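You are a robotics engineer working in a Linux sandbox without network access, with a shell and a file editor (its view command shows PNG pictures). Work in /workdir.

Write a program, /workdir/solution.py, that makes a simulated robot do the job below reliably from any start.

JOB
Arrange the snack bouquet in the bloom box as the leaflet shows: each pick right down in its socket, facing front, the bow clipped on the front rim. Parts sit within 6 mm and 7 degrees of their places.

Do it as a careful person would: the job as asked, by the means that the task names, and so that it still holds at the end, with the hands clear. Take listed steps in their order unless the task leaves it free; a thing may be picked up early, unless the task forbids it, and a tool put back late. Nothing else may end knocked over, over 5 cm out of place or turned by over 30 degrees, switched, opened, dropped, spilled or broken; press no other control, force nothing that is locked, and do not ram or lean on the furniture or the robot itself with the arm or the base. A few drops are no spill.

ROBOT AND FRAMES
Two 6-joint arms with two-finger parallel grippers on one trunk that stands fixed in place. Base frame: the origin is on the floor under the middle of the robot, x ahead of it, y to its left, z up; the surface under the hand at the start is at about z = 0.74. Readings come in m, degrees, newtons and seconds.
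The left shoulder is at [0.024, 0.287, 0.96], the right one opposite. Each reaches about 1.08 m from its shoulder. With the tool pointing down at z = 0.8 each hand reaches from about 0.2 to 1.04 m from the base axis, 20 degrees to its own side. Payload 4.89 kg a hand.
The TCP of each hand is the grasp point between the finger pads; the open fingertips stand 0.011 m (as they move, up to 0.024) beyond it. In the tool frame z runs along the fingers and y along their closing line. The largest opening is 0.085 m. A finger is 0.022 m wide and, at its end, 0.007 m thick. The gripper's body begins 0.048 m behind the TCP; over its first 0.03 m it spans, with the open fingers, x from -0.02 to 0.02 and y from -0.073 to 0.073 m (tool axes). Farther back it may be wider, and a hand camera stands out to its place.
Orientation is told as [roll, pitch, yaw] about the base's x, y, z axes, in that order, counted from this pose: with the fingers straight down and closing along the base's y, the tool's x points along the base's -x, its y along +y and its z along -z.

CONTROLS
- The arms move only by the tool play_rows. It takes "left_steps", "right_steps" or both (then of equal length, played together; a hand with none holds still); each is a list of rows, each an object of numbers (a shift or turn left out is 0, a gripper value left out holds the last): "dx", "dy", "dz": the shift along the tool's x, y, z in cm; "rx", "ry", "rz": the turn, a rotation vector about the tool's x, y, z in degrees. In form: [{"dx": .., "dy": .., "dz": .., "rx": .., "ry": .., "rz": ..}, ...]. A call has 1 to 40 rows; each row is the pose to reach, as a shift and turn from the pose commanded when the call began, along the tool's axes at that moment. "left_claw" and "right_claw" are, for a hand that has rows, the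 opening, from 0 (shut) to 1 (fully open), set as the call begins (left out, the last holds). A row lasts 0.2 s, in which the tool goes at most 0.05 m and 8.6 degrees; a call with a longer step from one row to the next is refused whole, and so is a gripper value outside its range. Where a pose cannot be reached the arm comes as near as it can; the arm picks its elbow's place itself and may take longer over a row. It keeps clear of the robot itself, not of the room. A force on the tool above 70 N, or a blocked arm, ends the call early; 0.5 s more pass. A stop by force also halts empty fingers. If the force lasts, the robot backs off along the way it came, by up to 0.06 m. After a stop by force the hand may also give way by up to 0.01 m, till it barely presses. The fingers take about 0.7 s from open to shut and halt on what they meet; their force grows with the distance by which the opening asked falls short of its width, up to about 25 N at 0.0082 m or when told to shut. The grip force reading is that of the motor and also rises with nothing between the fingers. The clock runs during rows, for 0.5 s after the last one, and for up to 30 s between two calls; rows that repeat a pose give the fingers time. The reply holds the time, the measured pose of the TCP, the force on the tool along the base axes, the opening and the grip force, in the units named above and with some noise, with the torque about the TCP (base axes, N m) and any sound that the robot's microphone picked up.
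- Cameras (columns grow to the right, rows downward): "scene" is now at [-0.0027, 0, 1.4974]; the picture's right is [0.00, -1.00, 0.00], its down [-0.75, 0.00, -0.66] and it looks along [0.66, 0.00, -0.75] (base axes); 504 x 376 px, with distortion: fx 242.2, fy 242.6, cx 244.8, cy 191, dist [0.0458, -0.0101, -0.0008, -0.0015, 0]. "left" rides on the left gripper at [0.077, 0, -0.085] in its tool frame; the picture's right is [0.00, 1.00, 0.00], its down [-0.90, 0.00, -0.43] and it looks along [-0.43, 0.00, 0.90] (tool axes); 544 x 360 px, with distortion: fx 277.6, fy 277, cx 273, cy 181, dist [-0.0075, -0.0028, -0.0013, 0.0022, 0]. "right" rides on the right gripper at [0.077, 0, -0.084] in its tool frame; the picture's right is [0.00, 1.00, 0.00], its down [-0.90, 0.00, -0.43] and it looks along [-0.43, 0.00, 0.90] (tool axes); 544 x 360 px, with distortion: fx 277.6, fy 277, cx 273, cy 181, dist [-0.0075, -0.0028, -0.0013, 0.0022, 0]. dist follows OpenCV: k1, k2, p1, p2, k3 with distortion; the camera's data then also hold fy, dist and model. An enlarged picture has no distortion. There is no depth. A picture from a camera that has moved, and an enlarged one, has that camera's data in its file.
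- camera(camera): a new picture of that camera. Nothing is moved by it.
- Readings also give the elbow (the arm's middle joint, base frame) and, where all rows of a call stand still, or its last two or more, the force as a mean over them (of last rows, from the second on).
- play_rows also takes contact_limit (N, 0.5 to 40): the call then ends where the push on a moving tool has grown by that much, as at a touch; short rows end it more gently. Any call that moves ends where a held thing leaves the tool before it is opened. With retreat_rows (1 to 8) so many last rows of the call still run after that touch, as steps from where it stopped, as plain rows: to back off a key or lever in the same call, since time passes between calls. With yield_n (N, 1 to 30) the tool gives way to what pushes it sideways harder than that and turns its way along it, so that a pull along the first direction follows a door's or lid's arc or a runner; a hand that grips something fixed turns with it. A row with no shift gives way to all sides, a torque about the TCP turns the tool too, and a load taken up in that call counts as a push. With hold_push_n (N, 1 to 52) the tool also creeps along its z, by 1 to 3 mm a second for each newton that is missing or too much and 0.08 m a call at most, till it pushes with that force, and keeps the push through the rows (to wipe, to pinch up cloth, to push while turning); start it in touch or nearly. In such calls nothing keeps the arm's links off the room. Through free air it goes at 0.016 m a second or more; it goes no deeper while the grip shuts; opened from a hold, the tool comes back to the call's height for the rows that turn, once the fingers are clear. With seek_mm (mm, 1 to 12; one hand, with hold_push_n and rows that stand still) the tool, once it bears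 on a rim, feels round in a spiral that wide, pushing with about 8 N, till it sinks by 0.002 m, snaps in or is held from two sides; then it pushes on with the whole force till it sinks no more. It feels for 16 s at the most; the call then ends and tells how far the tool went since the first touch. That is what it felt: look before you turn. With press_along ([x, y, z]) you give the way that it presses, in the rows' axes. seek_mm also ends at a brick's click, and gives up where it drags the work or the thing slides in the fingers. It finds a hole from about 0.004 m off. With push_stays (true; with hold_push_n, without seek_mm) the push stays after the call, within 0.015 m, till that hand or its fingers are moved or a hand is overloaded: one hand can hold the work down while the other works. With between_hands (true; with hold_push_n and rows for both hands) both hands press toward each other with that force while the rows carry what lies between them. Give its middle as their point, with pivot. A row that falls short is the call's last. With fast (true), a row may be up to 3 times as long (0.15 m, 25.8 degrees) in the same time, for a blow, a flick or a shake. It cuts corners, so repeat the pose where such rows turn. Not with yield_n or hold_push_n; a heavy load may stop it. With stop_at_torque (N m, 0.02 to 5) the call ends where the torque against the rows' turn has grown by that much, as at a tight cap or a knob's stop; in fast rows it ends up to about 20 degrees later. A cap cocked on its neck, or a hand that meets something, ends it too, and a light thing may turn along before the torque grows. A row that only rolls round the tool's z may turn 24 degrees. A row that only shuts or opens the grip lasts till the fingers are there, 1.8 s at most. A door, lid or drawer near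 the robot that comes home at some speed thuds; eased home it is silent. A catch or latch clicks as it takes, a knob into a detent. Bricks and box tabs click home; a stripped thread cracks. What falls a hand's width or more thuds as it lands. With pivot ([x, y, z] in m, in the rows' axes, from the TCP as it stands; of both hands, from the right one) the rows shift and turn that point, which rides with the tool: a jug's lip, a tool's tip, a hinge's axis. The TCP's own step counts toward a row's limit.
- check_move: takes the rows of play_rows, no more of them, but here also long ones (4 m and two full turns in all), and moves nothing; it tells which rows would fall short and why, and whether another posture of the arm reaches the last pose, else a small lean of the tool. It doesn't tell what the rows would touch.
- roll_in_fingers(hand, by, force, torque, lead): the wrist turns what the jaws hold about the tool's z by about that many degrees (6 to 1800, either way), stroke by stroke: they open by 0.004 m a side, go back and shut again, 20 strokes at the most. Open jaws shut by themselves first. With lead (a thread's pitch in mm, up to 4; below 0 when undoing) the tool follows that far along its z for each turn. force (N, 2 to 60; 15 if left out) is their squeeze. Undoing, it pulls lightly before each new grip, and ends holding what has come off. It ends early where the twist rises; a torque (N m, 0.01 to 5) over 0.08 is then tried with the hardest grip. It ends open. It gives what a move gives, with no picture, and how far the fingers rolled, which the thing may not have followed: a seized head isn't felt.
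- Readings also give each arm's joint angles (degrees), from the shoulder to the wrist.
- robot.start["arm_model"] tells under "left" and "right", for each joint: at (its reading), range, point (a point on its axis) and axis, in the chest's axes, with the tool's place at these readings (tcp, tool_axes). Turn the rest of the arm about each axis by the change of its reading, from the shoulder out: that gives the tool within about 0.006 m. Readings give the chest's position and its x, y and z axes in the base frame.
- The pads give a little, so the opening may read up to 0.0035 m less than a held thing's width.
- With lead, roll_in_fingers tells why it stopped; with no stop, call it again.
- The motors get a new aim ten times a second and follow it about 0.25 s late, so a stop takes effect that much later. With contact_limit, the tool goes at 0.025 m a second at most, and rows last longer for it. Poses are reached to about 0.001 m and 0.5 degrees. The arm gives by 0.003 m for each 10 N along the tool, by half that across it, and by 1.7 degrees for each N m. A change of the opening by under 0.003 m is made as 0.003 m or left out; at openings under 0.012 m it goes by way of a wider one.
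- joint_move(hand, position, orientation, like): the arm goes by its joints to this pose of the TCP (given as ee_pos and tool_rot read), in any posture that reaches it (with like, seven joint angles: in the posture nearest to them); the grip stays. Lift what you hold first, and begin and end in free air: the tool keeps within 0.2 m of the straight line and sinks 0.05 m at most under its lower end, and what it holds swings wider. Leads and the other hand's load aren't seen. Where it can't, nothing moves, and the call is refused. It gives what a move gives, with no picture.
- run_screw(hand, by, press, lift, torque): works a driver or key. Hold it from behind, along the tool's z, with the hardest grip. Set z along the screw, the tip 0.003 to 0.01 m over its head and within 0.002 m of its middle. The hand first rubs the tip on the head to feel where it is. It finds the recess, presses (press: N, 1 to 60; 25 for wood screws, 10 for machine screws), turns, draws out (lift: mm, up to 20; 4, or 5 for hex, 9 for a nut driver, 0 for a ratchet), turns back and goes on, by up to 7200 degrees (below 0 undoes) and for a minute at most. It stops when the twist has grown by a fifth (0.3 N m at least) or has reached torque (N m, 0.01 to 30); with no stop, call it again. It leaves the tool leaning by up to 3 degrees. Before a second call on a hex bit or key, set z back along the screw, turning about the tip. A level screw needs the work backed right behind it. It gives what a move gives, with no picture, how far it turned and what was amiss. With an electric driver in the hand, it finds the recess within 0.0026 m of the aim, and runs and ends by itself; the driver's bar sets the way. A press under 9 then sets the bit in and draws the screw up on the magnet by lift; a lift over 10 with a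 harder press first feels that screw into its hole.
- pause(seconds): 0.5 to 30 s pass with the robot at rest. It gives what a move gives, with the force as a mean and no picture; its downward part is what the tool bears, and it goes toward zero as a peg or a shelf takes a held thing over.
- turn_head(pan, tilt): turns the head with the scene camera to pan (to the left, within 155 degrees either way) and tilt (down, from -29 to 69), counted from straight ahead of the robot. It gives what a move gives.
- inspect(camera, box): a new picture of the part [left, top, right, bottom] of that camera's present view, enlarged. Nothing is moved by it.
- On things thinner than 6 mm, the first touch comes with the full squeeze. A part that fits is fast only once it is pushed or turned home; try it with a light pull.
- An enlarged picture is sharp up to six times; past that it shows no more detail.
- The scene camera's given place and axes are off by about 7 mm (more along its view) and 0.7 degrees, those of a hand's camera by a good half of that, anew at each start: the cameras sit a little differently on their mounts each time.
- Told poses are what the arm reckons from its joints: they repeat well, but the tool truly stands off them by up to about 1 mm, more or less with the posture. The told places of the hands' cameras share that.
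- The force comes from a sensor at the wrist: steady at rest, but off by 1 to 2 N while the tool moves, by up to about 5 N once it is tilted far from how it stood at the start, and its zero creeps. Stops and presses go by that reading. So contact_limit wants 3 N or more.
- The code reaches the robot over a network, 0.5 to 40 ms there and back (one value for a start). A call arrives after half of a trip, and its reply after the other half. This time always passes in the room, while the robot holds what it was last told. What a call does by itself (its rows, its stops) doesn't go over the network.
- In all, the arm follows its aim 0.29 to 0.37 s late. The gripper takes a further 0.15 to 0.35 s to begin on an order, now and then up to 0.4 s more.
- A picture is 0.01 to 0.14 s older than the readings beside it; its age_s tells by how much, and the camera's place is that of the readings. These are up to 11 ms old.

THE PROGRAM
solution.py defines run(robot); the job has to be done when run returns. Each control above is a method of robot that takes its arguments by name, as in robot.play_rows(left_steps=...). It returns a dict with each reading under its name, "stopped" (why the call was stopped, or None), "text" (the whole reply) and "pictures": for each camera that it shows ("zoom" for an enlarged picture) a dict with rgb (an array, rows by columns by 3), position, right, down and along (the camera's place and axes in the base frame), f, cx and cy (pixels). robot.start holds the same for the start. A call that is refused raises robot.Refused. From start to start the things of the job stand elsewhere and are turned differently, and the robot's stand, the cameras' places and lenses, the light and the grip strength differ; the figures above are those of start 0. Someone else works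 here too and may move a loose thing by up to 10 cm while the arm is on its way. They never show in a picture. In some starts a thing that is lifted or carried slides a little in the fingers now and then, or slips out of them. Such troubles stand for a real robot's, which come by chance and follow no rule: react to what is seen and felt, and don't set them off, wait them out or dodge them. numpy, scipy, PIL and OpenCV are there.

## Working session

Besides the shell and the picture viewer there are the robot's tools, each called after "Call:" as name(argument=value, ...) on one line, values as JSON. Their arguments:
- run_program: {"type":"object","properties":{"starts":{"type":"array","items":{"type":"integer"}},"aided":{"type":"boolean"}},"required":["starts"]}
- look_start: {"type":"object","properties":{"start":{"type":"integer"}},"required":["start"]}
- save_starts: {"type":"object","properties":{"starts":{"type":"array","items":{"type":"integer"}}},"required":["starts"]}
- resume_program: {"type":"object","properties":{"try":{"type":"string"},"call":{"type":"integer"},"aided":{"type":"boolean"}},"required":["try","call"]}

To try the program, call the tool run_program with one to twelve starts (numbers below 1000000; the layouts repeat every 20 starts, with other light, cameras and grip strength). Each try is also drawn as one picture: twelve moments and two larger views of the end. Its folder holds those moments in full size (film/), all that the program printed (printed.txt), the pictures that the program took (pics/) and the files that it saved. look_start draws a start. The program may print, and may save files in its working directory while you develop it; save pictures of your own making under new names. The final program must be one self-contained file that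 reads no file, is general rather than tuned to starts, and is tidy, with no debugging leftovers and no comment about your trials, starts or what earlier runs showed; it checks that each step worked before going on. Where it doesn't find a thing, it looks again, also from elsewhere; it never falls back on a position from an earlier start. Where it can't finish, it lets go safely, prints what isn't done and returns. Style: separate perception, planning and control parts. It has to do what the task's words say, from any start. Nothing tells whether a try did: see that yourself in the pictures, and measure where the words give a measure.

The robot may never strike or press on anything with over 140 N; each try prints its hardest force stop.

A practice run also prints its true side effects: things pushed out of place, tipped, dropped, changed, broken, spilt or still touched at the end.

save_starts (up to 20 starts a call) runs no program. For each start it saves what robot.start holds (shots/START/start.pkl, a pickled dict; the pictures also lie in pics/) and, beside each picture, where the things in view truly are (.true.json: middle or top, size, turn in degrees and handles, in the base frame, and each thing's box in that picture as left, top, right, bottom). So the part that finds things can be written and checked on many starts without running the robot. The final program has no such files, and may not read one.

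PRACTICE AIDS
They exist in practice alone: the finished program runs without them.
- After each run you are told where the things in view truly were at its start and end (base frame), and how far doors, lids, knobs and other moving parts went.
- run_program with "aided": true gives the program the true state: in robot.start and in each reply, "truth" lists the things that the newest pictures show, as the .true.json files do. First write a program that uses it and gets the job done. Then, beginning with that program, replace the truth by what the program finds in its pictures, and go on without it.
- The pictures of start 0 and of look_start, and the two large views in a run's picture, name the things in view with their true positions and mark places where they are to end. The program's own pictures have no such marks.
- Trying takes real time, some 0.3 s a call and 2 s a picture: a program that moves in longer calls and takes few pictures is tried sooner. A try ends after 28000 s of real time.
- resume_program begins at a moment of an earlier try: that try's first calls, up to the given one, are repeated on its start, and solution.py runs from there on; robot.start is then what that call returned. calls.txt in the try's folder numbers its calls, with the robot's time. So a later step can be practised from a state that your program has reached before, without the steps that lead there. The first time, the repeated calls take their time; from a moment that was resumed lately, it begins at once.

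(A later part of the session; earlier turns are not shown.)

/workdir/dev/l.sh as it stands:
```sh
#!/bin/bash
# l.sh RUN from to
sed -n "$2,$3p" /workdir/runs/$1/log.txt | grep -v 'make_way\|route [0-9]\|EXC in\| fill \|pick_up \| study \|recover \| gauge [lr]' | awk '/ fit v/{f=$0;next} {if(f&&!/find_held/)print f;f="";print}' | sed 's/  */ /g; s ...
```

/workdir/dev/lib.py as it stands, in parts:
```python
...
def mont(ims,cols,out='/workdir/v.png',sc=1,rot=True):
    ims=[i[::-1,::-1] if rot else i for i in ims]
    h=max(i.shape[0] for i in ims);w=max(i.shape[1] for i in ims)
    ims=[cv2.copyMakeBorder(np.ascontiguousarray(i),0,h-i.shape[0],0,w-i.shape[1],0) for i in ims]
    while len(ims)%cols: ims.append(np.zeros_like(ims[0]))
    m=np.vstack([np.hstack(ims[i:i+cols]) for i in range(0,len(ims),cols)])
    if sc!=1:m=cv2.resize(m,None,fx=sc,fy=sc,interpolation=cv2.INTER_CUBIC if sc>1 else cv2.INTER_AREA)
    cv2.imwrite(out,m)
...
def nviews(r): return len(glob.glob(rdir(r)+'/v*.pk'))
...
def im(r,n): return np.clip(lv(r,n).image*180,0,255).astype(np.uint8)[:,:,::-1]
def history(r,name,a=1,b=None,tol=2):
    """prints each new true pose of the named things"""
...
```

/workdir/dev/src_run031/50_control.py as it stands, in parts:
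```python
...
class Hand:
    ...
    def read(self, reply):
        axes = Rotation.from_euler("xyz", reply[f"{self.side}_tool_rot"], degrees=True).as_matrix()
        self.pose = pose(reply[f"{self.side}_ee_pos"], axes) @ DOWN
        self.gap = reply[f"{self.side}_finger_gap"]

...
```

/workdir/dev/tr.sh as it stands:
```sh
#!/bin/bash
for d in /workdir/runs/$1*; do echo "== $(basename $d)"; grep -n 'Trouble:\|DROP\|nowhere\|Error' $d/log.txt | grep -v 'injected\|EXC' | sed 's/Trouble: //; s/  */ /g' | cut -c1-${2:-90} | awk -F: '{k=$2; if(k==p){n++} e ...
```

Call:
run_program(starts=[78,79,80,81,82,83,84,85,86,87,98,99], aided=true)

```text
start 78: the program ran to its end; ended at 1612 s after 694 calls; force stops 0; side effects: none; picture: runs/031_start78/film.png
truly, at the start (base frame, m): bloom box middle [0.585, -0.068, 0.774], turned -88.0 degrees; pink daisy pick middle [0.528, -0.38, 0.801], turned -91.0 degrees; white daisy pick middle [0.589, -0.285, 0.801], turned -91.0 degrees; white daisy pick middle [0.588, -0.381, 0.801], turned -91.0 degrees; pink daisy pick middle [0.649, -0.286, 0.801], turned -91.0 degrees; owl pick middle [0.714, -0.286, 0.828], turned -91.0 degrees; greeting pick middle [0.654, -0.382, 0.823], turned -91.0 degrees; owl pick middle [0.713, -0.382, 0.828], turned -91.0 degrees; coconut pick middle [0.514, 0.208, 0.837], turned -88.0 degrees; wafer pick middle [0.573, 0.21, 0.848], turned -88.0 degrees; wafer pick middle [0.576, 0.114, 0.848], turned -88.0 degrees; coconut pick middle [0.517, 0.112, 0.837], turned -88.0 degrees; money pick middle [0.637, 0.211, 0.874], turned -88.0 degrees; money pick middle [0.64, 0.116, 0.874], turned -88.0 degrees; money pick middle [0.697, 0.213, 0.874], turned -88.0 degrees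; clip-on bow middle [0.53, -0.284, 0.786], turned -91.0 degrees
truly, at the end (base frame, m): bloom box middle [0.585, -0.067, 0.774], turned -88.0 degrees; pink daisy pick middle [0.538, 0.005, 0.821], turned -88.0 degrees; white daisy pick middle [0.539, -0.044, 0.823], turned -92.0 degrees; white daisy pick middle [0.541, -0.094, 0.823], turned -85.0 degrees; pink daisy pick middle [0.542, -0.142, 0.821], turned -92.0 degrees; owl pick middle [0.574, -0.133, 0.847], turned -88.0 degrees; greeting pick middle [0.572, -0.068, 0.845], turned -88.0 degrees; owl pick middle [0.57, -0.003, 0.847], turned -88.0 degrees; coconut pick middle [0.59, 0.032, 0.852], turned -88.0 degrees; wafer pick middle [0.592, -0.028, 0.869], turned -90.0 degrees; wafer pick middle [0.594, -0.106, 0.869], turned -89.0 degrees; coconut pick middle [0.596, -0.167, 0.852], turned -87.0 degrees; money pick middle [0.621, 0.017, 0.89], turned -88.0 degrees; money pick middle [0.623, -0.066, 0.896], turned -89.0 degrees; money pick middle [0.626, -0.149, 0.89], turned -89.0 degrees; clip-on bow middle [0.524, -0.07, 0.795], turned -88.0 degrees
END [] cpu 45

start 79: the program ran to its end; ended at 2207 s after 881 calls; force stops 0; side effects: none; picture: runs/031_start79/film.png
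truly, at the start (base frame, m): bloom box middle [0.561, 0.147, 0.774], turned 150.0 degrees; pink daisy pick middle [0.415, -0.165, 0.801], turned -95.0 degrees; white daisy pick middle [0.484, -0.074, 0.801], turned -95.0 degrees; white daisy pick middle [0.475, -0.17, 0.801], turned -95.0 degrees; pink daisy pick middle [0.543, -0.08, 0.801], turned -95.0 degrees; owl pick middle [0.609, -0.085, 0.828], turned -95.0 degrees; greeting pick middle [0.541, -0.176, 0.823], turned -95.0 degrees; owl pick middle [0.6, -0.181, 0.828], turned -95.0 degrees; coconut pick middle [0.516, 0.421, 0.837], turned -93.0 degrees; wafer pick middle [0.576, 0.418, 0.848], turned -93.0 degrees; wafer pick middle [0.571, 0.321, 0.848], turned -93.0 degrees; coconut pick middle [0.534, 0.379, 0.761], turned -79.0 degrees; money pick middle [0.639, 0.415, 0.874], turned -93.0 degrees; money pick middle [0.635, 0.319, 0.874], turned -93.0 degrees; money pick middle [0.699, 0.412, 0.874], turned -93.0 degrees; clip-on bow middle [0.425, -0.069, 0.786], turned -95.0 degrees
truly, at the end (base frame, m): bloom box middle [0.56, 0.145, 0.774], turned 149.0 degrees; pink daisy pick middle [0.647, 0.146, 0.821], turned 146.0 degrees; white daisy pick middle [0.605, 0.171, 0.823], turned 149.0 degrees; white daisy pick middle [0.562, 0.197, 0.823], turned 151.0 degrees; pink daisy pick middle [0.521, 0.221, 0.821], turned 147.0 degrees; owl pick middle [0.512, 0.19, 0.847], turned 150.0 degrees; greeting pick middle [0.568, 0.156, 0.845], turned 149.0 degrees; owl pick middle [0.623, 0.123, 0.848], turned 150.0 degrees; coconut pick middle [0.641, 0.087, 0.852], turned 150.0 degrees; wafer pick middle [0.59, 0.118, 0.87], turned 149.0 degrees; wafer pick middle [0.523, 0.158, 0.869], turned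 150.0 degrees; coconut pick middle [0.471, 0.189, 0.852], turned 151.0 degrees; money pick middle [0.611, 0.07, 0.89], turned 149.0 degrees; money pick middle [0.541, 0.112, 0.896], turned 150.0 degrees; money pick middle [0.47, 0.154, 0.89], turned 149.0 degrees; clip-on bow middle [0.593, 0.196, 0.795], turned 149.0 degrees
END [] cpu 94

start 80: the program ran to its end; ended at 1711 s after 705 calls; force stops 0; side effects: none; picture: runs/031_start80/film.png
truly, at the start (base frame, m): bloom box middle [0.691, -0.006, 0.774], turned 39.0 degrees; pink daisy pick middle [0.834, -0.244, 0.801], turned -31.0 degrees; white daisy pick middle [0.783, -0.143, 0.801], turned -31.0 degrees; white daisy pick middle [0.865, -0.192, 0.801], turned -31.0 degrees; pink daisy pick middle [0.814, -0.092, 0.801], turned -31.0 degrees; owl pick middle [0.848, -0.035, 0.828], turned -31.0 degrees; greeting pick middle [0.899, -0.136, 0.823], turned -31.0 degrees; owl pick middle [0.93, -0.085, 0.828], turned -31.0 degrees; coconut pick middle [0.422, 0.168, 0.837], turned -73.0 degrees; wafer pick middle [0.479, 0.186, 0.848], turned -73.0 degrees; wafer pick middle [0.507, 0.094, 0.848], turned -73.0 degrees; coconut pick middle [0.437, 0.039, 0.763], turned 55.0 degrees; money pick middle [0.54, 0.205, 0.874], turned -73.0 degrees; money pick middle [0.569, 0.113, 0.874], turned -73.0 degrees; money pick middle [0.597, 0.223, 0.874], turned -73.0 degrees; clip-on bow middle [0.752, -0.193, 0.786], turned -31.0 degrees
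truly, at the end (base frame, m): bloom box middle [0.688, -0.005, 0.774], turned 38.0 degrees; white daisy pick middle [0.696, -0.056, 0.823], turned 36.0 degrees; white daisy pick middle [0.735, -0.026, 0.823], turned 36.0 degrees; pink daisy pick middle [0.774, 0.005, 0.821], turned 38.0 degrees; owl pick middle [0.645, -0.056, 0.848], turned 39.0 degrees; greeting pick middle [0.696, -0.015, 0.845], turned 37.0 degrees; owl pick middle [0.747, 0.025, 0.847], turned 38.0 degrees; coconut pick middle [0.604, -0.06, 0.852], turned 37.0 degrees; wafer pick middle [0.651, -0.022, 0.87], turned 38.0 degrees; wafer pick middle [0.712, 0.026, 0.87], turned 38.0 degrees; coconut pick middle [0.76, 0.064, 0.852], turned 38.0 degrees; money pick middle [0.598, -0.025, 0.89], turned 38.0 degrees; money pick middle [0.728, 0.078, 0.89], turned 38.0 degrees; money pick middle [0.663, 0.027, 0.896], turned 38.0 degrees; clip-on bow middle [0.726, -0.053, 0.795], turned 38.0 degrees; door lever middle [0.644, 0.872, 1.021], turned to -0.0 degrees (shut 0.0, open 40.0)
truly, parts that move: door lever turns from 0 (shut) to 40 (open) degrees: -0 at the start, -0 to -0 on the way, -0 at the end
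END [] cpu 54

start 81: the program ran to its end; ended at 1702 s after 708 calls; force stops 0; side effects: none; picture: runs/031_start81/film.png
truly, at the start (base frame, m): bloom box middle [0.611, 0.036, 0.774], turned -59.0 degrees; pink daisy pick middle [0.463, -0.254, 0.801], turned -122.0 degrees; white daisy pick middle [0.565, -0.205, 0.801], turned -122.0 degrees; white daisy pick middle [0.537, -0.293, 0.762], turned 19.0 degrees; pink daisy pick middle [0.615, -0.237, 0.801], turned -122.0 degrees; owl pick middle [0.671, -0.272, 0.828], turned -122.0 degrees; greeting pick middle [0.569, -0.321, 0.823], turned -122.0 degrees; owl pick middle [0.619, -0.353, 0.828], turned -122.0 degrees; coconut pick middle [0.566, 0.335, 0.837], turned -91.0 degrees; wafer pick middle [0.626, 0.335, 0.848], turned -91.0 degrees; wafer pick middle [0.625, 0.239, 0.848], turned -91.0 degrees; coconut pick middle [0.565, 0.239, 0.837], turned -91.0 degrees; money pick middle [0.69, 0.334, 0.874], turned -91.0 degrees; money pick middle [0.689, 0.238, 0.874], turned -91.0 degrees; money pick middle [0.75, 0.334, 0.874], turned -91.0 degrees; clip-on bow middle [0.515, -0.173, 0.786], turned -122.0 degrees
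truly, at the end (base frame, m): bloom box middle [0.609, 0.037, 0.774], turned -59.0 degrees; pink daisy pick middle [0.532, 0.077, 0.821], turned -59.0 degrees; white daisy pick middle [0.557, 0.036, 0.823], turned -61.0 degrees; white daisy pick middle [0.583, -0.007, 0.823], turned -58.0 degrees; pink daisy pick middle [0.608, -0.049, 0.821], turned -63.0 degrees; owl pick middle [0.631, -0.025, 0.847], turned -59.0 degrees; greeting pick middle [0.597, 0.031, 0.845], turned -59.0 degrees; owl pick middle [0.564, 0.086, 0.847], turned -59.0 degrees; coconut pick middle [0.565, 0.127, 0.852], turned -60.0 degrees; wafer pick middle [0.596, 0.075, 0.869], turned -59.0 degrees; wafer pick middle [0.636, 0.009, 0.869], turned -60.0 degrees; coconut pick middle [0.667, -0.044, 0.852], turned -59.0 degrees; money pick middle [0.6, 0.128, 0.89], turned -59.0 degrees; money pick middle [0.642, 0.057, 0.896], turned -60.0 degrees; money pick middle [0.685, -0.013, 0.89], turned -59.0 degrees; clip-on bow middle [0.557, 0.005, 0.794], turned -59.0 degrees
END [] cpu 63

start 82: the program ran to its end; ended at 2331 s after 912 calls; force stops 0; side effects: none; picture: runs/031_start82/film.png
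truly, at the start (base frame, m): bloom box middle [0.561, -0.045, 0.774], turned -62.0 degrees; pink daisy pick middle [0.545, -0.305, 0.801], turned -104.0 degrees; white daisy pick middle [0.627, -0.227, 0.801], turned -104.0 degrees; white daisy pick middle [0.629, -0.319, 0.762], turned 17.0 degrees; pink daisy pick middle [0.677, -0.231, 0.762], turned 158.0 degrees; owl pick middle [0.749, -0.259, 0.828], turned -104.0 degrees; greeting pick middle [0.667, -0.337, 0.823], turned -104.0 degrees; owl pick middle [0.725, -0.352, 0.828], turned -104.0 degrees; coconut pick middle [0.43, 0.214, 0.837], turned -86.0 degrees; wafer pick middle [0.489, 0.218, 0.848], turned -86.0 degrees; wafer pick middle [0.495, 0.122, 0.848], turned -86.0 degrees; coconut pick middle [0.435, 0.119, 0.837], turned -86.0 degrees; money pick middle [0.553, 0.222, 0.874], turned -86.0 degrees; money pick middle [0.559, 0.126, 0.874], turned -86.0 degrees; money pick middle [0.613, 0.226, 0.874], turned -86.0 degrees; clip-on bow middle [0.571, -0.212, 0.786], turned -104.0 degrees
truly, at the end (base frame, m): bloom box middle [0.562, -0.044, 0.774], turned -62.0 degrees; pink daisy pick middle [0.487, 0.0, 0.821], turned -65.0 degrees; white daisy pick middle [0.51, -0.043, 0.823], turned -65.0 degrees; white daisy pick middle [0.533, -0.087, 0.823], turned -63.0 degrees; pink daisy pick middle [0.557, -0.13, 0.821], turned -61.0 degrees; owl pick middle [0.581, -0.107, 0.847], turned -61.0 degrees; greeting pick middle [0.55, -0.05, 0.845], turned -61.0 degrees; owl pick middle [0.519, 0.007, 0.847], turned -63.0 degrees; coconut pick middle [0.521, 0.048, 0.852], turned -64.0 degrees; wafer pick middle [0.55, -0.006, 0.869], turned -63.0 degrees; wafer pick middle [0.587, -0.075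, 0.869], turned -58.0 degrees; coconut pick middle [0.616, -0.128, 0.851], turned -59.0 degrees; money pick middle [0.597, -0.025, 0.896], turned -61.0 degrees; money pick middle [0.558, 0.048, 0.89], turned -62.0 degrees; money pick middle [0.637, -0.098, 0.89], turned -61.0 degrees; clip-on bow middle [0.509, -0.075, 0.794], turned -62.0 degrees
END [] cpu 96

start 83: the program ran to its end; ended at 2154 s after 860 calls; force stops 0; side effects: none; picture: runs/031_start83/film.png
truly, at the start (base frame, m): bloom box middle [0.668, -0.049, 0.774], turned -117.0 degrees; pink daisy pick middle [0.584, -0.402, 0.801], turned -98.0 degrees; white daisy pick middle [0.657, -0.315, 0.801], turned -98.0 degrees; white daisy pick middle [0.644, -0.41, 0.801], turned -98.0 degrees; pink daisy pick middle [0.71, -0.335, 0.762], turned -124.0 degrees; owl pick middle [0.782, -0.333, 0.828], turned -98.0 degrees; greeting pick middle [0.709, -0.42, 0.823], turned -98.0 degrees; owl pick middle [0.768, -0.428, 0.828], turned -98.0 degrees; coconut pick middle [0.538, 0.271, 0.757], turned 147.0 degrees; wafer pick middle [0.574, 0.226, 0.848], turned -86.0 degrees; wafer pick middle [0.58, 0.13, 0.848], turned -86.0 degrees; coconut pick middle [0.521, 0.127, 0.837], turned -86.0 degrees; money pick middle [0.638, 0.23, 0.874], turned -86.0 degrees; money pick middle [0.644, 0.135, 0.874], turned -86.0 degrees; money pick middle [0.698, 0.234, 0.874], turned -86.0 degrees; clip-on bow middle [0.599, -0.307, 0.786], turned -98.0 degrees
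truly, at the end (base frame, m): bloom box middle [0.667, -0.05, 0.774], turned -116.0 degrees; pink daisy pick middle [0.659, 0.036, 0.821], turned -119.0 degrees; white daisy pick middle [0.637, -0.008, 0.823], turned -116.0 degrees; white daisy pick middle [0.615, -0.052, 0.823], turned -116.0 degrees; pink daisy pick middle [0.594, -0.096, 0.821], turned -116.0 degrees; owl pick middle [0.626, -0.102, 0.847], turned -117.0 degrees; greeting pick middle [0.655, -0.044, 0.845], turned -116.0 degrees; owl pick middle [0.684, 0.014, 0.847], turned -116.0 degrees; coconut pick middle [0.631, -0.143, 0.852], turned -115.0 degrees; wafer pick middle [0.691, -0.019, 0.869], turned -116.0 degrees; wafer pick middle [0.657, -0.088, 0.869], turned -116.0 degrees; coconut pick middle [0.718, 0.036, 0.852], turned -118.0 degrees; money pick middle [0.738, 0.007, 0.89], turned -116.0 degrees; money pick middle [0.701, -0.067, 0.896], turned -117.0 degrees; money pick middle [0.665, -0.141, 0.89], turned -117.0 degrees; clip-on bow middle [0.613, -0.022, 0.795], turned -116.0 degrees
END [] cpu 85

start 84: the program ran to its end; ended at 1929 s after 780 calls; force stops 0; side effects: none; picture: runs/031_start84/film.png
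truly, at the start (base frame, m): bloom box middle [0.746, 0.079, 0.774], turned -84.0 degrees; pink daisy pick middle [0.608, -0.233, 0.801], turned -90.0 degrees; white daisy pick middle [0.668, -0.137, 0.801], turned -90.0 degrees; white daisy pick middle [0.668, -0.233, 0.801], turned -90.0 degrees; pink daisy pick middle [0.717, -0.159, 0.762], turned -146.0 degrees; owl pick middle [0.794, -0.138, 0.828], turned -90.0 degrees; greeting pick middle [0.734, -0.234, 0.823], turned -90.0 degrees; owl pick middle [0.793, -0.234, 0.828], turned -90.0 degrees; coconut pick middle [0.546, 0.381, 0.837], turned -96.0 degrees; wafer pick middle [0.605, 0.375, 0.848], turned -96.0 degrees; wafer pick middle [0.596, 0.28, 0.848], turned -96.0 degrees; coconut pick middle [0.537, 0.286, 0.837], turned -96.0 degrees; money pick middle [0.669, 0.369, 0.874], turned -96.0 degrees; money pick middle [0.66, 0.273, 0.874], turned -96.0 degrees; money pick middle [0.729, 0.363, 0.874], turned -96.0 degrees; clip-on bow middle [0.609, -0.137, 0.786], turned -90.0 degrees
truly, at the end (base frame, m): bloom box middle [0.746, 0.078, 0.774], turned -84.0 degrees; pink daisy pick middle [0.693, 0.147, 0.821], turned -83.0 degrees; white daisy pick middle [0.698, 0.098, 0.823], turned -82.0 degrees; white daisy pick middle [0.703, 0.049, 0.823], turned -84.0 degrees; pink daisy pick middle [0.708, 0.001, 0.821], turned -83.0 degrees; owl pick middle [0.739, 0.013, 0.847], turned -84.0 degrees; greeting pick middle [0.732, 0.077, 0.845], turned -85.0 degrees; owl pick middle [0.726, 0.142, 0.847], turned -84.0 degrees; coconut pick middle [0.743, 0.178, 0.852], turned -84.0 degrees; wafer pick middle [0.75, 0.118, 0.869], turned -83.0 degrees; wafer pick middle [0.757, 0.041, 0.869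], turned -83.0 degrees; coconut pick middle [0.764, -0.02, 0.852], turned -82.0 degrees; money pick middle [0.776, 0.165, 0.89], turned -84.0 degrees; money pick middle [0.784, 0.082, 0.896], turned -84.0 degrees; money pick middle [0.792, 0.001, 0.89], turned -83.0 degrees; clip-on bow middle [0.685, 0.072, 0.795], turned -84.0 degrees
END [] cpu 70

start 85: the program ran to its end; ended at 1564 s after 654 calls; force stops 0; side effects: none; picture: runs/031_start85/film.png
truly, at the start (base frame, m): bloom box middle [0.53, -0.045, 0.774], turned -155.0 degrees; pink daisy pick middle [0.516, -0.292, 0.801], turned -97.0 degrees; white daisy pick middle [0.587, -0.203, 0.801], turned -97.0 degrees; white daisy pick middle [0.576, -0.298, 0.801], turned -97.0 degrees; pink daisy pick middle [0.647, -0.21, 0.801], turned -97.0 degrees; owl pick middle [0.712, -0.217, 0.828], turned -97.0 degrees; greeting pick middle [0.641, -0.306, 0.823], turned -97.0 degrees; owl pick middle [0.701, -0.313, 0.828], turned -97.0 degrees; coconut pick middle [0.455, 0.25, 0.837], turned -95.0 degrees; wafer pick middle [0.514, 0.245, 0.848], turned -95.0 degrees; wafer pick middle [0.506, 0.15, 0.848], turned -95.0 degrees; coconut pick middle [0.447, 0.154, 0.837], turned -95.0 degrees; money pick middle [0.578, 0.24, 0.874], turned -95.0 degrees; money pick middle [0.57, 0.144, 0.874], turned -95.0 degrees; money pick middle [0.638, 0.235, 0.874], turned -95.0 degrees; clip-on bow middle [0.529, -0.196, 0.786], turned -97.0 degrees
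truly, at the end (base frame, m): bloom box middle [0.529, -0.048, 0.774], turned -155.0 degrees; pink daisy pick middle [0.576, 0.025, 0.821], turned -158.0 degrees; white daisy pick middle [0.531, 0.004, 0.823], turned -152.0 degrees; white daisy pick middle [0.487, -0.017, 0.823], turned -157.0 degrees; pink daisy pick middle [0.443, -0.038, 0.821], turned -152.0 degrees; owl pick middle [0.465, -0.063, 0.848], turned -153.0 degrees; greeting pick middle [0.523, -0.035, 0.845], turned -154.0 degrees; owl pick middle [0.581, -0.007, 0.847], turned -155.0 degrees; coconut pick middle [0.622, -0.012, 0.852], turned -155.0 degrees; wafer pick middle [0.567, -0.037, 0.869], turned -156.0 degrees; wafer pick middle [0.497, -0.071, 0.869], turned -155.0 degrees; coconut pick middle [0.442, -0.097, 0.852], turned -154.0 degrees; money pick middle [0.62, -0.047, 0.89], turned -155.0 degrees; money pick middle [0.546, -0.082, 0.896], turned -155.0 degrees; money pick middle [0.471, -0.118, 0.89], turned -155.0 degrees; clip-on bow middle [0.504, 0.008, 0.794], turned -154.0 degrees
END [] cpu 43

start 86: the program ran to its end; ended at 2539 s after 1071 calls; force stops 0; side effects: none; picture: runs/031_start86/film.png
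truly, at the start (base frame, m): bloom box middle [0.655, -0.036, 0.774], turned -17.0 degrees; pink daisy pick middle [0.604, -0.315, 0.749], turned -144.0 degrees; white daisy pick middle [0.669, -0.199, 0.801], turned -78.0 degrees; white daisy pick middle [0.688, -0.293, 0.801], turned -78.0 degrees; pink daisy pick middle [0.727, -0.187, 0.801], turned -78.0 degrees; owl pick middle [0.792, -0.174, 0.828], turned -78.0 degrees; greeting pick middle [0.753, -0.28, 0.823], turned -78.0 degrees; owl pick middle [0.811, -0.268, 0.828], turned -78.0 degrees; coconut pick middle [0.461, 0.229, 0.837], turned -60.0 degrees; wafer pick middle [0.513, 0.259, 0.848], turned -60.0 degrees; wafer pick middle [0.561, 0.175, 0.848], turned -60.0 degrees; coconut pick middle [0.509, 0.146, 0.837], turned -60.0 degrees; money pick middle [0.568, 0.29, 0.874], turned -60.0 degrees; money pick middle [0.616, 0.207, 0.874], turned -60.0 degrees; money pick middle [0.621, 0.32, 0.874], turned -60.0 degrees; clip-on bow middle [0.611, -0.211, 0.786], turned -78.0 degrees
truly, at the end (base frame, m): bloom box middle [0.653, -0.035, 0.774], turned -17.0 degrees; pink daisy pick middle [0.711, -0.1, 0.821], turned -15.0 degrees; white daisy pick middle [0.617, -0.071, 0.823], turned -17.0 degrees; white daisy pick middle [0.664, -0.086, 0.823], turned -21.0 degrees; pink daisy pick middle [0.569, -0.057, 0.821], turned -20.0 degrees; owl pick middle [0.712, -0.067, 0.847], turned -15.0 degrees; greeting pick middle [0.649, -0.048, 0.845], turned -16.0 degrees; owl pick middle [0.587, -0.029, 0.847], turned -16.0 degrees; coconut pick middle [0.561, 0.001, 0.852], turned -18.0 degrees; wafer pick middle [0.619, -0.017, 0.869], turned -17.0 degrees; wafer pick middle [0.693, -0.039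, 0.869], turned -18.0 degrees; coconut pick middle [0.751, -0.056, 0.852], turned -14.0 degrees; money pick middle [0.585, 0.026, 0.89], turned -17.0 degrees; money pick middle [0.743, -0.022, 0.89], turned -17.0 degrees; money pick middle [0.664, 0.002, 0.896], turned -18.0 degrees; clip-on bow middle [0.638, -0.094, 0.795], turned -17.0 degrees
END [] cpu 108

start 87: the program ran to its end; ended at 2095 s after 848 calls; force stops 0; side effects: none; picture: runs/031_start87/film.png
truly, at the start (base frame, m): bloom box middle [0.625, 0.085, 0.774], turned -76.0 degrees; pink daisy pick middle [0.458, -0.212, 0.801], turned -104.0 degrees; white daisy pick middle [0.531, -0.135, 0.762], turned 0.0 degrees; white daisy pick middle [0.517, -0.227, 0.801], turned -104.0 degrees; pink daisy pick middle [0.596, -0.138, 0.762], turned 122.0 degrees; owl pick middle [0.662, -0.165, 0.828], turned -104.0 degrees; greeting pick middle [0.58, -0.243, 0.823], turned -104.0 degrees; owl pick middle [0.638, -0.258, 0.828], turned -104.0 degrees; coconut pick middle [0.538, 0.357, 0.837], turned -94.0 degrees; wafer pick middle [0.597, 0.352, 0.848], turned -94.0 degrees; wafer pick middle [0.59, 0.257, 0.848], turned -94.0 degrees; coconut pick middle [0.53, 0.261, 0.837], turned -94.0 degrees; money pick middle [0.661, 0.347, 0.874], turned -94.0 degrees; money pick middle [0.654, 0.252, 0.874], turned -94.0 degrees; money pick middle [0.721, 0.343, 0.874], turned -94.0 degrees; clip-on bow middle [0.483, -0.12, 0.786], turned -104.0 degrees
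truly, at the end (base frame, m): bloom box middle [0.625, 0.086, 0.774], turned -76.0 degrees; pink daisy pick middle [0.564, 0.147, 0.821], turned -76.0 degrees; white daisy pick middle [0.587, 0.052, 0.823], turned -78.0 degrees; white daisy pick middle [0.575, 0.099, 0.823], turned -75.0 degrees; pink daisy pick middle [0.598, 0.004, 0.821], turned -76.0 degrees; owl pick middle [0.627, 0.02, 0.847], turned -76.0 degrees; greeting pick middle [0.612, 0.083, 0.845], turned -76.0 degrees; owl pick middle [0.597, 0.146, 0.847], turned -76.0 degrees; coconut pick middle [0.609, 0.185, 0.852], turned -77.0 degrees; wafer pick middle [0.623, 0.126, 0.869], turned -77.0 degrees; wafer pick middle [0.642, 0.05, 0.869], turned -77.0 degrees; coconut pick middle [0.656, -0.009, 0.852], turned -75.0 degrees; money pick middle [0.663, 0.095, 0.896], turned -76.0 degrees; money pick middle [0.643, 0.176, 0.89], turned -78.0 degrees; money pick middle [0.682, 0.015, 0.89], turned -77.0 degrees; clip-on bow middle [0.565, 0.074, 0.794], turned -78.0 degrees
END [] cpu 95

start 98: the program ran to its end; ended at 1561 s after 669 calls; force stops 0; side effects: none; picture: runs/031_start98/film.png
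truly, at the start (base frame, m): bloom box middle [0.585, -0.068, 0.774], turned -88.0 degrees; pink daisy pick middle [0.528, -0.38, 0.801], turned -91.0 degrees; white daisy pick middle [0.589, -0.285, 0.801], turned -91.0 degrees; white daisy pick middle [0.588, -0.381, 0.801], turned -91.0 degrees; pink daisy pick middle [0.649, -0.285, 0.801], turned -91.0 degrees; owl pick middle [0.715, -0.286, 0.828], turned -91.0 degrees; greeting pick middle [0.654, -0.381, 0.823], turned -91.0 degrees; owl pick middle [0.714, -0.382, 0.828], turned -91.0 degrees; coconut pick middle [0.514, 0.208, 0.837], turned -88.0 degrees; wafer pick middle [0.573, 0.21, 0.848], turned -88.0 degrees; wafer pick middle [0.576, 0.114, 0.848], turned -88.0 degrees; coconut pick middle [0.516, 0.112, 0.837], turned -88.0 degrees; money pick middle [0.637, 0.212, 0.874], turned -88.0 degrees; money pick middle [0.64, 0.116, 0.874], turned -88.0 degrees; money pick middle [0.697, 0.213, 0.874], turned -88.0 degrees; clip-on bow middle [0.53, -0.284, 0.786], turned -91.0 degrees
truly, at the end (base frame, m): bloom box middle [0.584, -0.065, 0.774], turned -89.0 degrees; pink daisy pick middle [0.537, 0.007, 0.821], turned -90.0 degrees; white daisy pick middle [0.539, -0.041, 0.823], turned -91.0 degrees; white daisy pick middle [0.54, -0.091, 0.823], turned -86.0 degrees; pink daisy pick middle [0.541, -0.14, 0.821], turned -89.0 degrees; owl pick middle [0.572, -0.13, 0.847], turned -89.0 degrees; greeting pick middle [0.571, -0.065, 0.845], turned -90.0 degrees; owl pick middle [0.57, -0.001, 0.847], turned -88.0 degrees; coconut pick middle [0.59, 0.035, 0.852], turned -91.0 degrees; wafer pick middle [0.591, -0.026, 0.869], turned -90.0 degrees; wafer pick middle [0.593, -0.103, 0.869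], turned -90.0 degrees; coconut pick middle [0.594, -0.165, 0.852], turned -87.0 degrees; money pick middle [0.621, 0.018, 0.89], turned -89.0 degrees; money pick middle [0.623, -0.065, 0.896], turned -90.0 degrees; money pick middle [0.625, -0.147, 0.89], turned -89.0 degrees; clip-on bow middle [0.523, -0.066, 0.794], turned -89.0 degrees
END [] cpu 55

start 99: the program ran to its end; ended at 1688 s after 673 calls; force stops 0; side effects: none; picture: runs/031_start99/film.png
truly, at the start (base frame, m): bloom box middle [0.561, 0.147, 0.774], turned 150.0 degrees; pink daisy pick middle [0.415, -0.165, 0.801], turned -95.0 degrees; white daisy pick middle [0.484, -0.074, 0.801], turned -95.0 degrees; white daisy pick middle [0.475, -0.17, 0.801], turned -95.0 degrees; pink daisy pick middle [0.543, -0.08, 0.801], turned -95.0 degrees; owl pick middle [0.609, -0.086, 0.828], turned -95.0 degrees; greeting pick middle [0.541, -0.176, 0.823], turned -95.0 degrees; owl pick middle [0.6, -0.181, 0.828], turned -95.0 degrees; coconut pick middle [0.516, 0.42, 0.837], turned -93.0 degrees; wafer pick middle [0.576, 0.418, 0.848], turned -93.0 degrees; wafer pick middle [0.571, 0.321, 0.848], turned -93.0 degrees; coconut pick middle [0.534, 0.379, 0.761], turned -79.0 degrees; money pick middle [0.64, 0.415, 0.874], turned -93.0 degrees; money pick middle [0.635, 0.319, 0.874], turned -93.0 degrees; money pick middle [0.7, 0.412, 0.874], turned -93.0 degrees; clip-on bow middle [0.425, -0.069, 0.786], turned -95.0 degrees
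truly, at the end (base frame, m): bloom box middle [0.562, 0.146, 0.774], turned 149.0 degrees; pink daisy pick middle [0.648, 0.147, 0.821], turned 153.0 degrees; white daisy pick middle [0.607, 0.172, 0.823], turned 146.0 degrees; white daisy pick middle [0.564, 0.197, 0.823], turned 148.0 degrees; pink daisy pick middle [0.522, 0.222, 0.821], turned 146.0 degrees; owl pick middle [0.513, 0.191, 0.847], turned 150.0 degrees; greeting pick middle [0.569, 0.157, 0.845], turned 150.0 degrees; owl pick middle [0.624, 0.124, 0.847], turned 149.0 degrees; coconut pick middle [0.643, 0.088, 0.852], turned 148.0 degrees; wafer pick middle [0.591, 0.119, 0.869], turned 148.0 degrees; wafer pick middle [0.525, 0.159, 0.869], turned 148.0 degrees; coconut pick middle [0.473, 0.19, 0.852], turned 149.0 degrees; money pick middle [0.613, 0.07, 0.89], turned 148.0 degrees; money pick middle [0.543, 0.112, 0.896], turned 149.0 degrees; money pick middle [0.472, 0.155, 0.891], turned 149.0 degrees; clip-on bow middle [0.595, 0.197, 0.794], turned 149.0 degrees
END [] cpu 60
```

```bash
cd /workdir && dev/tr.sh 031 100; grep -n 'ease_out' -B1 -A1 runs/031*/log.txt | grep -v '^--' | awk '/ease_out/{if(p!~/closed/)print p"\n"$0; getline; if($0~/touch|fit/)print $0} {p=$0}' | sed 's/runs.031_//; s/.log.txt//; s/  */ /g' | cut -c1-140; cat > /tmp/a.py <<'E'
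exec(open('/workdir/dev/lib.py').read())
r='031_start80'
history(r,'pink',nviews(r)-25)
E
python3 /tmp/a.py
```

```text
== 031_start78
298:the money did not go into its seat.
== 031_start79
49:stopped in row 9 (right hand): the held thing left the tool; the commanded pose is now the measur
136:the pink daisy did not go into its seat.
255:the wafer has slid in the fingers.
276:the wafer did not go into its seat.
338:stopped in row 6 (left hand): the held thing left the tool; the commanded pose is now the measur
386:the coconut has slid in the fingers.
414:the fingers did not close on the coconut.
== 031_start80
255:the fingers did not close on the coconut.
== 031_start81
70:the fingers did not close on the white daisy.
93:the pink daisy did not go into its seat.
== 031_start82
70:the fingers did not close on the white daisy.
79:the fingers did not close on the pink daisy.
145:stopped in row 12 (left hand): the held thing left the tool; the commanded pose is now the measu
283:the wafer has slid in the fingers.
354:stopped in row 6 (right hand): the held thing left the tool; the commanded pose is now the measu
491:the bow sits too much askew in the fingers to be pushed on. x2
== 031_start83
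94:the fingers did not close on the pink daisy.
183:stopped in row 10 (right hand): the held thing left the tool; the commanded pose is now the meas
304:the fingers did not close on the coconut.
455:stopped in row 13 (right hand): the held thing left the tool; the commanded pose is now the meas
== 031_start84
93:the fingers did not close on the pink daisy.
159:stopped in row 5 (right hand): the held thing left the tool; the commanded pose is now the measu
371:the money did not go into its seat.
== 031_start85
== 031_start86
28:the fingers did not close on the pink daisy.
79:stopped in row 10 (right hand): the held thing left the tool; the commanded pose is now the measu
126:the white daisy did not go into its seat. x5
229:the white daisy is not to be seen in the hand.
250:the white daisy did not go into its seat.
270:the white daisy is not where it lay.
306:stopped in row 6 (right hand): the held thing left the tool; the commanded pose is now the measu
349:the white daisy did not go into its seat.
== 031_start87
49:the fingers did not close on the white daisy.
79:the fingers did not close on the pink daisy.
100:stopped in row 13 (right hand): the held thing left the tool; the commanded pose is now the meas
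143:stopped in row 10 (left hand): the held thing left the tool; the commanded pose is now the measu
417:the money did not go into its seat.
== 031_start98
267:no free way for the left hand.
== 031_start99
253:the fingers did not close on the coconut.
start79-430- 1636 c654 fit v169-169 -> Fit([610.86 369.67 740. ] -92.1 sh 0.93 n 73) 
start80-271- 1111 c467 fit v107-107 -> Fit([529.64 151.55 740. ] -72.4 sh 0.81 n 80) 
start81-128- 506 c223 fit v62-62 -> Fit([ 569.63 -264.69 740. ] -122.7 sh 0.89 n 151) 
start82-95- 419 c180 fit v53-53 -> Fit([ 652.25 -282.56 740. ] -104.0 sh 0.79 n 153) 
start82-134- 605 c251 fit v72-72 -> Fit([ 652.82 -283.48 740. ] -104.6 sh 0.87 n 111) 
start83-110- 500 c211 fit v57-57 -> Fit([ 686.73 -367.85 740. ] -98.1 sh 0.78 n 120) 
start83-341- 1456 c583 fit v138-138 -> Fit([610.2 184.19 740. ] -86.2 sh 0.86 n 90) 
start84-109- 488 c204 fit v57-57 -> Fit([ 706.44 -186.23 740. ] -90.3 sh 0.81 n 140) 
start86-100- 436 c189 fit v52-52 -> Fit([654.29 -36.02 740. ] -16.2 sh 0.00 n 0) 
start86-385- 1348 c577 fit v145-145 -> Fit([ 712.95 -238.21 740. ] -77.6 sh 0.81 n 117) 
start87-95- 419 c182 STOP stopped in row 13 (right hand): the held thing left the tool; the commanded pose is now the measured one
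start87:96: 419 c182 EXC in ease_out Trouble stopped in row 13 (right hand): the held thing left the tool; the commanded pose is now the mea
start87-121- 522 c220 fit v66-66 -> Fit([ 565.01 -190. 740. ] -104.5 sh 0.89 n 146) 
start87-200- 864 c344 fit v101-101 -> Fit([ 565.04 -190.07 740. ] -104.6 sh 0.81 n 128) 
start99-269- 1128 c450 fit v107-107 -> Fit([612.26 368.01 740. ] -92.9 sh 0.95 n 44) 
v128 t1381 pink dai [660, -88, 821, 40, 20]
v128 t1381 pink dai [775, 4, 821, 39, 20]
```

View /workdir/runs/031_start80/film.png

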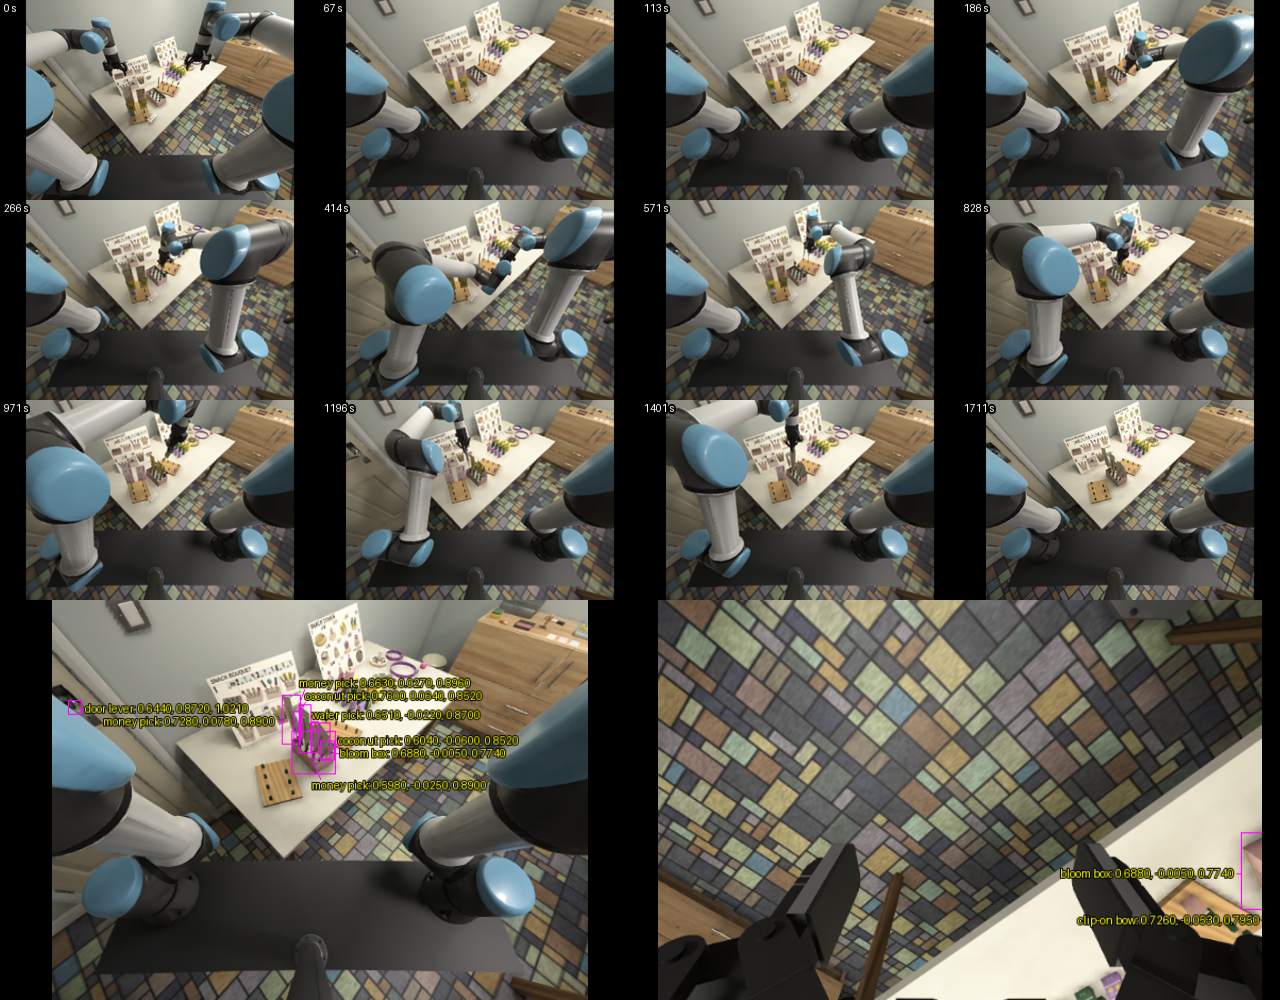

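```bash
cd /workdir && dev/l.sh 031_start86 76 165 120; echo ...; dev/l.sh 031_start86 205 275 110 | grep -v force; cat > /tmp/a.py <<'E'
exec(open('/workdir/dev/lib.py').read())
r='031_start86'
history(r,'white',36,135,3)
E
python3 /tmp/a.py | tr '\n' ';' | sed 's/white da//g'
```

```text
 350 STOP stopped in row 10 (right hand): the held thing left the tool; the commanded pose is now the measured one
Trouble: stopped in row 10 (right hand): the held thing left the tool; the commanded pose is now the measured one.
 351 closed right 0.0 26.8 [0.7, -0.6, 0.3]
 351 lose white daisy
 351 hunt white daisy
 363 find_loose v42-44 white daisy -> (<[ 507. -144. 741.] -30> 0.466) 
 379 find_loose v45-47 white daisy -> (<[ 508. -145. 742.] -29> 0.453) 
 379 fit v45-47 -> Fit([ 507.53 -143.71 741.66] -29.7 sh 0.99 n 161) 
 400 find_loose v48-50 white daisy -> (<[ 507. -144. 739.] -30> 0.458) 
 400 fit v48-50 -> Fit([ 507.48 -143.74 741.87] -29.7 sh 0.99 n 161) 
 400 plan_rescue white daisy -> (left <[ 0. -19. 20.] 129> 0.008 0.022) 
 400 pinch white daisy left
 423 presence v51-51 white daisy -> 1.000 
 429 touch, left [ 0.57 -0.19 2.76] F [0.0, 0.5, 0.8] gap 0.022
 432 closed left 4.0 31.8 [0.2, 0.3, -0.2]
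 432 ease_out left
 436 fit v52-52 -> Fit([654.29 -36.02 740. ] -16.2 sh 0.00 n 0) 
 436 hand_over left white daisy
 456 find_held v53-55 white daisy -> <[ 455. -129. 862.] -56> 
 456 gauge moved [-5.78 -4.59 3.78] [-0.96 11.1 91.64] gap 4.0
 473 closed right 4.0 31.6 [7.0, 3.2, 0.7]
 488 set_in right white daisy
 508 find_held v56-58 white daisy -> <[ 480. -106. 801.] -7> 
 508 gauge moved [ 6.9 -2.4 1.55] [ 0.27 -11.66 -7.39] gap 4.0
 523 fit v60-60 -> Fit([654. -36.46 740. ] -16.3 sh 0.89 n 349) 
 530 force [0.9 0. 0.2]
 533 touch, left [ 0.14 -0.78 14.65] F [-0.1, 0.7, 1.3] gap 0.004
Trouble: the white daisy did not go into its seat.
 538 closed right 4.0 32.0 [0.7, 0.1, -0.4]
 538 set_in right white daisy
 557 find_held v61-63 white daisy -> <[ 515. -139. 795.] -1> 
 557 gauge moved [ 3.75 0.25 -3.71] [ 0.75 -2.08 -1.26] gap 4.0
 572 fit v65-65 -> Fit([654.04 -36.57 740. ] -16.3 sh 0.90 n 362) 
 578 force [ 0.3 -0.4 -0.8]
 582 touch, left [ 0.86 -0.35 13.34] F [1.4, 0.4, -0.2] gap 0.004
Trouble: the white daisy did not go into its seat.
 588 closed right 4.0 31.7 [0.7, -0.1, -0.8]
 588 set_in right white daisy
 607 find_held v66-68 white daisy -> <[ 511. -141. 799.] -2> 
 607 gauge moved [ 1.22 0.34 -1.42] [ 0.33 -0.59 -1.78] gap 4.0
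 620 fit v70-70 -> Fit([653.76 -36.25 740. ] -16.3 sh 0.86 n 365) 
 627 force [ 0.4 0.7 -0.2]
 631 touch, left [-0.03 -0.16 11.8 ] F [0.9, 0.0, 0.2] gap 0.004
...
 706 gauge moved [-0.01 0.74 -1.32] [ 1.24 -0.9 -0.04] gap 4.0
 719 fit v80-80 -> Fit([653.72 -36.27 740. ] -16.3 sh 0.89 n 363) 
 730 touch, left [-0.04 0.06 11.12] F [0.8, 0.4, -0.2] gap 0.004
Trouble: the white daisy did not go into its seat.
 735 closed right 4.0 32.0 [0.1, 0.6, -0.6]
 735 set_in right white daisy
 756 find_held v81-83 white daisy -> 
Trouble: the white daisy is not to be seen in the hand.
 758 closed right 4.0 31.5 [1.3, -0.2, 0.1]
 758 set_in right white daisy
 773 find_held v84-86 white daisy -> <[ 509. -140. 801.] -0> 
 773 gauge moved [-0.97 0.08 1.27] [-0.2 0.11 -0.05] gap 4.0
 786 fit v88-88 -> Fit([653.88 -36.47 740. ] -16.3 sh 0.91 n 353) 
 796 touch, left [-0.21 0.05 12.5 ] F [1.0, 0.9, 0.6] gap 0.004
Trouble: the white daisy did not go into its seat.
 802 closed right 4.0 31.6 [0.9, 0.4, -0.3]
 802 lay_down right white daisy
 815 lose white daisy
 820 hunt white daisy
 839 find_loose v89-91 white daisy -> (<[506. -73. 755.] -5> 0.432) 
 855 find_loose v92-94 white daisy -> (<[506. -72. 756.] -5> 0.379) 
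 855 fit v92-94 -> Fit([506.15 -72.57 755.02] -5.2 sh 0.82 n 268) 
 872 find_loose v95-97 white daisy -> (<[506. -72. 755.] -6> 0.382) 
 872 fit v95-97 -> Fit([506.17 -72.5 755.25] -5.2 sh 0.82 n 268) 
 872 plan_rescue white daisy -> (right <[ 1. 15. 32.] -100> 0.008 0.022) 
 872 pinch white daisy right
 883 presence v98-98 white daisy -> 0.125 
Trouble: the white daisy is not where it lay.
 901 find_loose v99-101 white daisy -> (<[555. -99. 751.] -10> 0.374) 
v36 t277  [476, -108, 846, 0, 0];v36 t277  [687, -293, 801, -78, 2];v39 t295  [613, -68, 932, -16, 6];v40 t297  [613, -68, 873, -17, 6];v41 t329  [618, -72, 823, -17, 6];v42 t355  [530, -104, 748, -30, 90];v52 t435  [521, -118, 793, -30, 90];v53 t445  [465, -157, 892, -150, 45];v56 t501  [464, -107, 841, -89, 11];v59 t520  [664, -81, 932, -99, 6];v60 t523  [664, -81, 871, -99, 7];v61 t550  [504, -141, 838, -83, 3];v66 t600  [502, -142, 843, -82, 1];v69 t618  [664, -79, 936, -96, 6];v74 t667  [662, -83, 934, -95, 6];v75 t669  [662, -82, 873, -94, 7];v76 t697  [502, -142, 844, -78, 1];v89 t830  [502, -118, 748, -6, 90];v98 t882  [546, -145, 748, -9, 90];v106 t962  [510, -116, 973, 4, 60];v109 t1017  [505, -179, 847, -30, 0];v112 t1042  [589, -150, 748, 102, 90];v122 t1129  [476, -160, 888, -180, 67];v125 t1173  [472, -169, 882, -150, 3];v128 t1194  [671, -89, 930, -18, 5];v129 t1197  [671, -89, 868, -18, 5];v130 t1227  [470, -136, 842, -151, 1];v133 t1248  [670, -88, 935, -18, 6];v134 t1250  [669, -87, 873, -18, 6];v135 t1287  [664, -87, 823, -21, 6];
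```

```bash
cd /workdir && grep -n 'def find_held' -A36 src/30_perception.py; grep -n 'v53-55\|v56-58' runs/031_start86/log.txt | cut -c1-110; cat > /tmp/a.py <<'E'
exec(open('/workdir/dev/lib.py').read())
r='031_start86'
mont([im(r,n) for n in (53,54,55,56,57,58)],3,sc=0.8)
E
python3 /tmp/a.py
```

```text
330:def find_held(views, part, tool, gap):
331-    """The pose of a part in the fingers, where it may have slid between the pads; None if it doesn't show."""
332-    pads, guesses = tool @ shift(z=fingertip(gap) - 0.012), part.pose[None]
333-    if part.pinched:  # the pads set its stick square, one way round or another
334-        closing = tool[:3, 1] @ part.pose[:3, :3]
335-        guesses = part.pose @ turn("z", np.degrees(np.arctan2(closing[1], closing[0])) + np.arange(0, 360, 90))
336-    slides = RANDOM.normal(size=(6000, 6)) * spread_of((0.009, 0.002, 0.009), (3, 12, 3)) * RANDOM.random((6000, 1))
337-    guesses = ((pads @ twist(slides) @ inv(pads))[:, None] @ guesses).reshape(-1, 4, 4)
338-    pattern = part.model.pattern if part.pinched or part.model is BOW else part.model.pattern[:3]
339-    searched, score = search(views, pattern, guesses, spread_of(0.002, (2, 2, 0)))
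340-
341-    def best_fit(starts, reach):
342-        fits = [fit(views, squeezed(part.model, gap), start, spread_of(0.003, (4, 4, 1)), reach, step=MM) for start in starts]
343-        return max(fits, key=lambda found: found.visible * found.share ** 2 * likeness(views, pattern, found.pose[None], MM)[0])
344-
345-    if part.pinched:
346-        found = best_fit([searched], 0.003)
347-        return part.pose if score < 0.002 else found.pose if found.share > 0.55 else searched
348-    found = best_fit([searched, part.pose, shift(z=-0.005) @ part.pose], 0.003)
349-    found = best_fit(found.pose @ placed(spots(0, 0, (0, -4, 4, -8, 8))), 0.0015)
350-    return found.pose if found.share > 0.4 else None
351-
352-
353-def squeezed(kind, gap):
354-    """A part's solids in the grip: a daisy is pressed flat."""
355-    solids = kind.solids.at(np.eye(4)).grown(0)
356-    if kind in (PINK_DAISY, WHITE_DAISY) and abs(gap - kind.thickness) < 0.003:
357-        solids.poses[:, 1, 3] *= 0.5
358-        solids.halves[:, 1] *= 0.5
359-    return solids
360-
361-
362-def signs_of(part):
363-    return apply(part.pose, np.vstack([points for _, _, points in part.model.signs]))
364-
365-
366-def presence(views, part, screen):
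104:  456 c198     fit v53-55 -> Fit([ 454.86 -129.32  860.19] -56.3 sh 0.20 n 101) 
105:  456 c198     find_held v53-55 white daisy -> <[ 455. -129.  862.] -56> 
110:  508 c218     fit v56-58 -> Fit([ 479.67 -106.43  801.87] -6.3 sh 0.47 n 173) 
111:  508 c218     fit v56-58 -> Fit([ 477.08 -107.36  798.25] 0.3 sh 0.32 n 174) 
112:  508 c218     fit v56-58 -> Fit([ 476.65 -107.59  796.34] 0.6 sh 0.33 n 178) 
113:  508 c218     fit v56-58 -> Fit([ 479.8  -106.35  801.44] -7.3 sh 0.47 n 173) 
114:  508 c218     fit v56-58 -> Fit([ 481.66 -107.12  798.92] -6.1 sh 0.35 n 172) 
115:  508 c218     fit v56-58 -> Fit([ 477.65 -106.42  805.5 ] -7.3 sh 0.47 n 169) 
116:  508 c218     fit v56-58 -> Fit([ 481.89 -107.24  798.42] -5.6 sh 0.36 n 184) 
117:  508 c218     fit v56-58 -> Fit([ 476.21 -106.5   808.42] -7.2 sh 0.49 n 165) 
118:  508 c218     find_held v56-58 white daisy -> <[ 480. -106.  801.] -7> 
```

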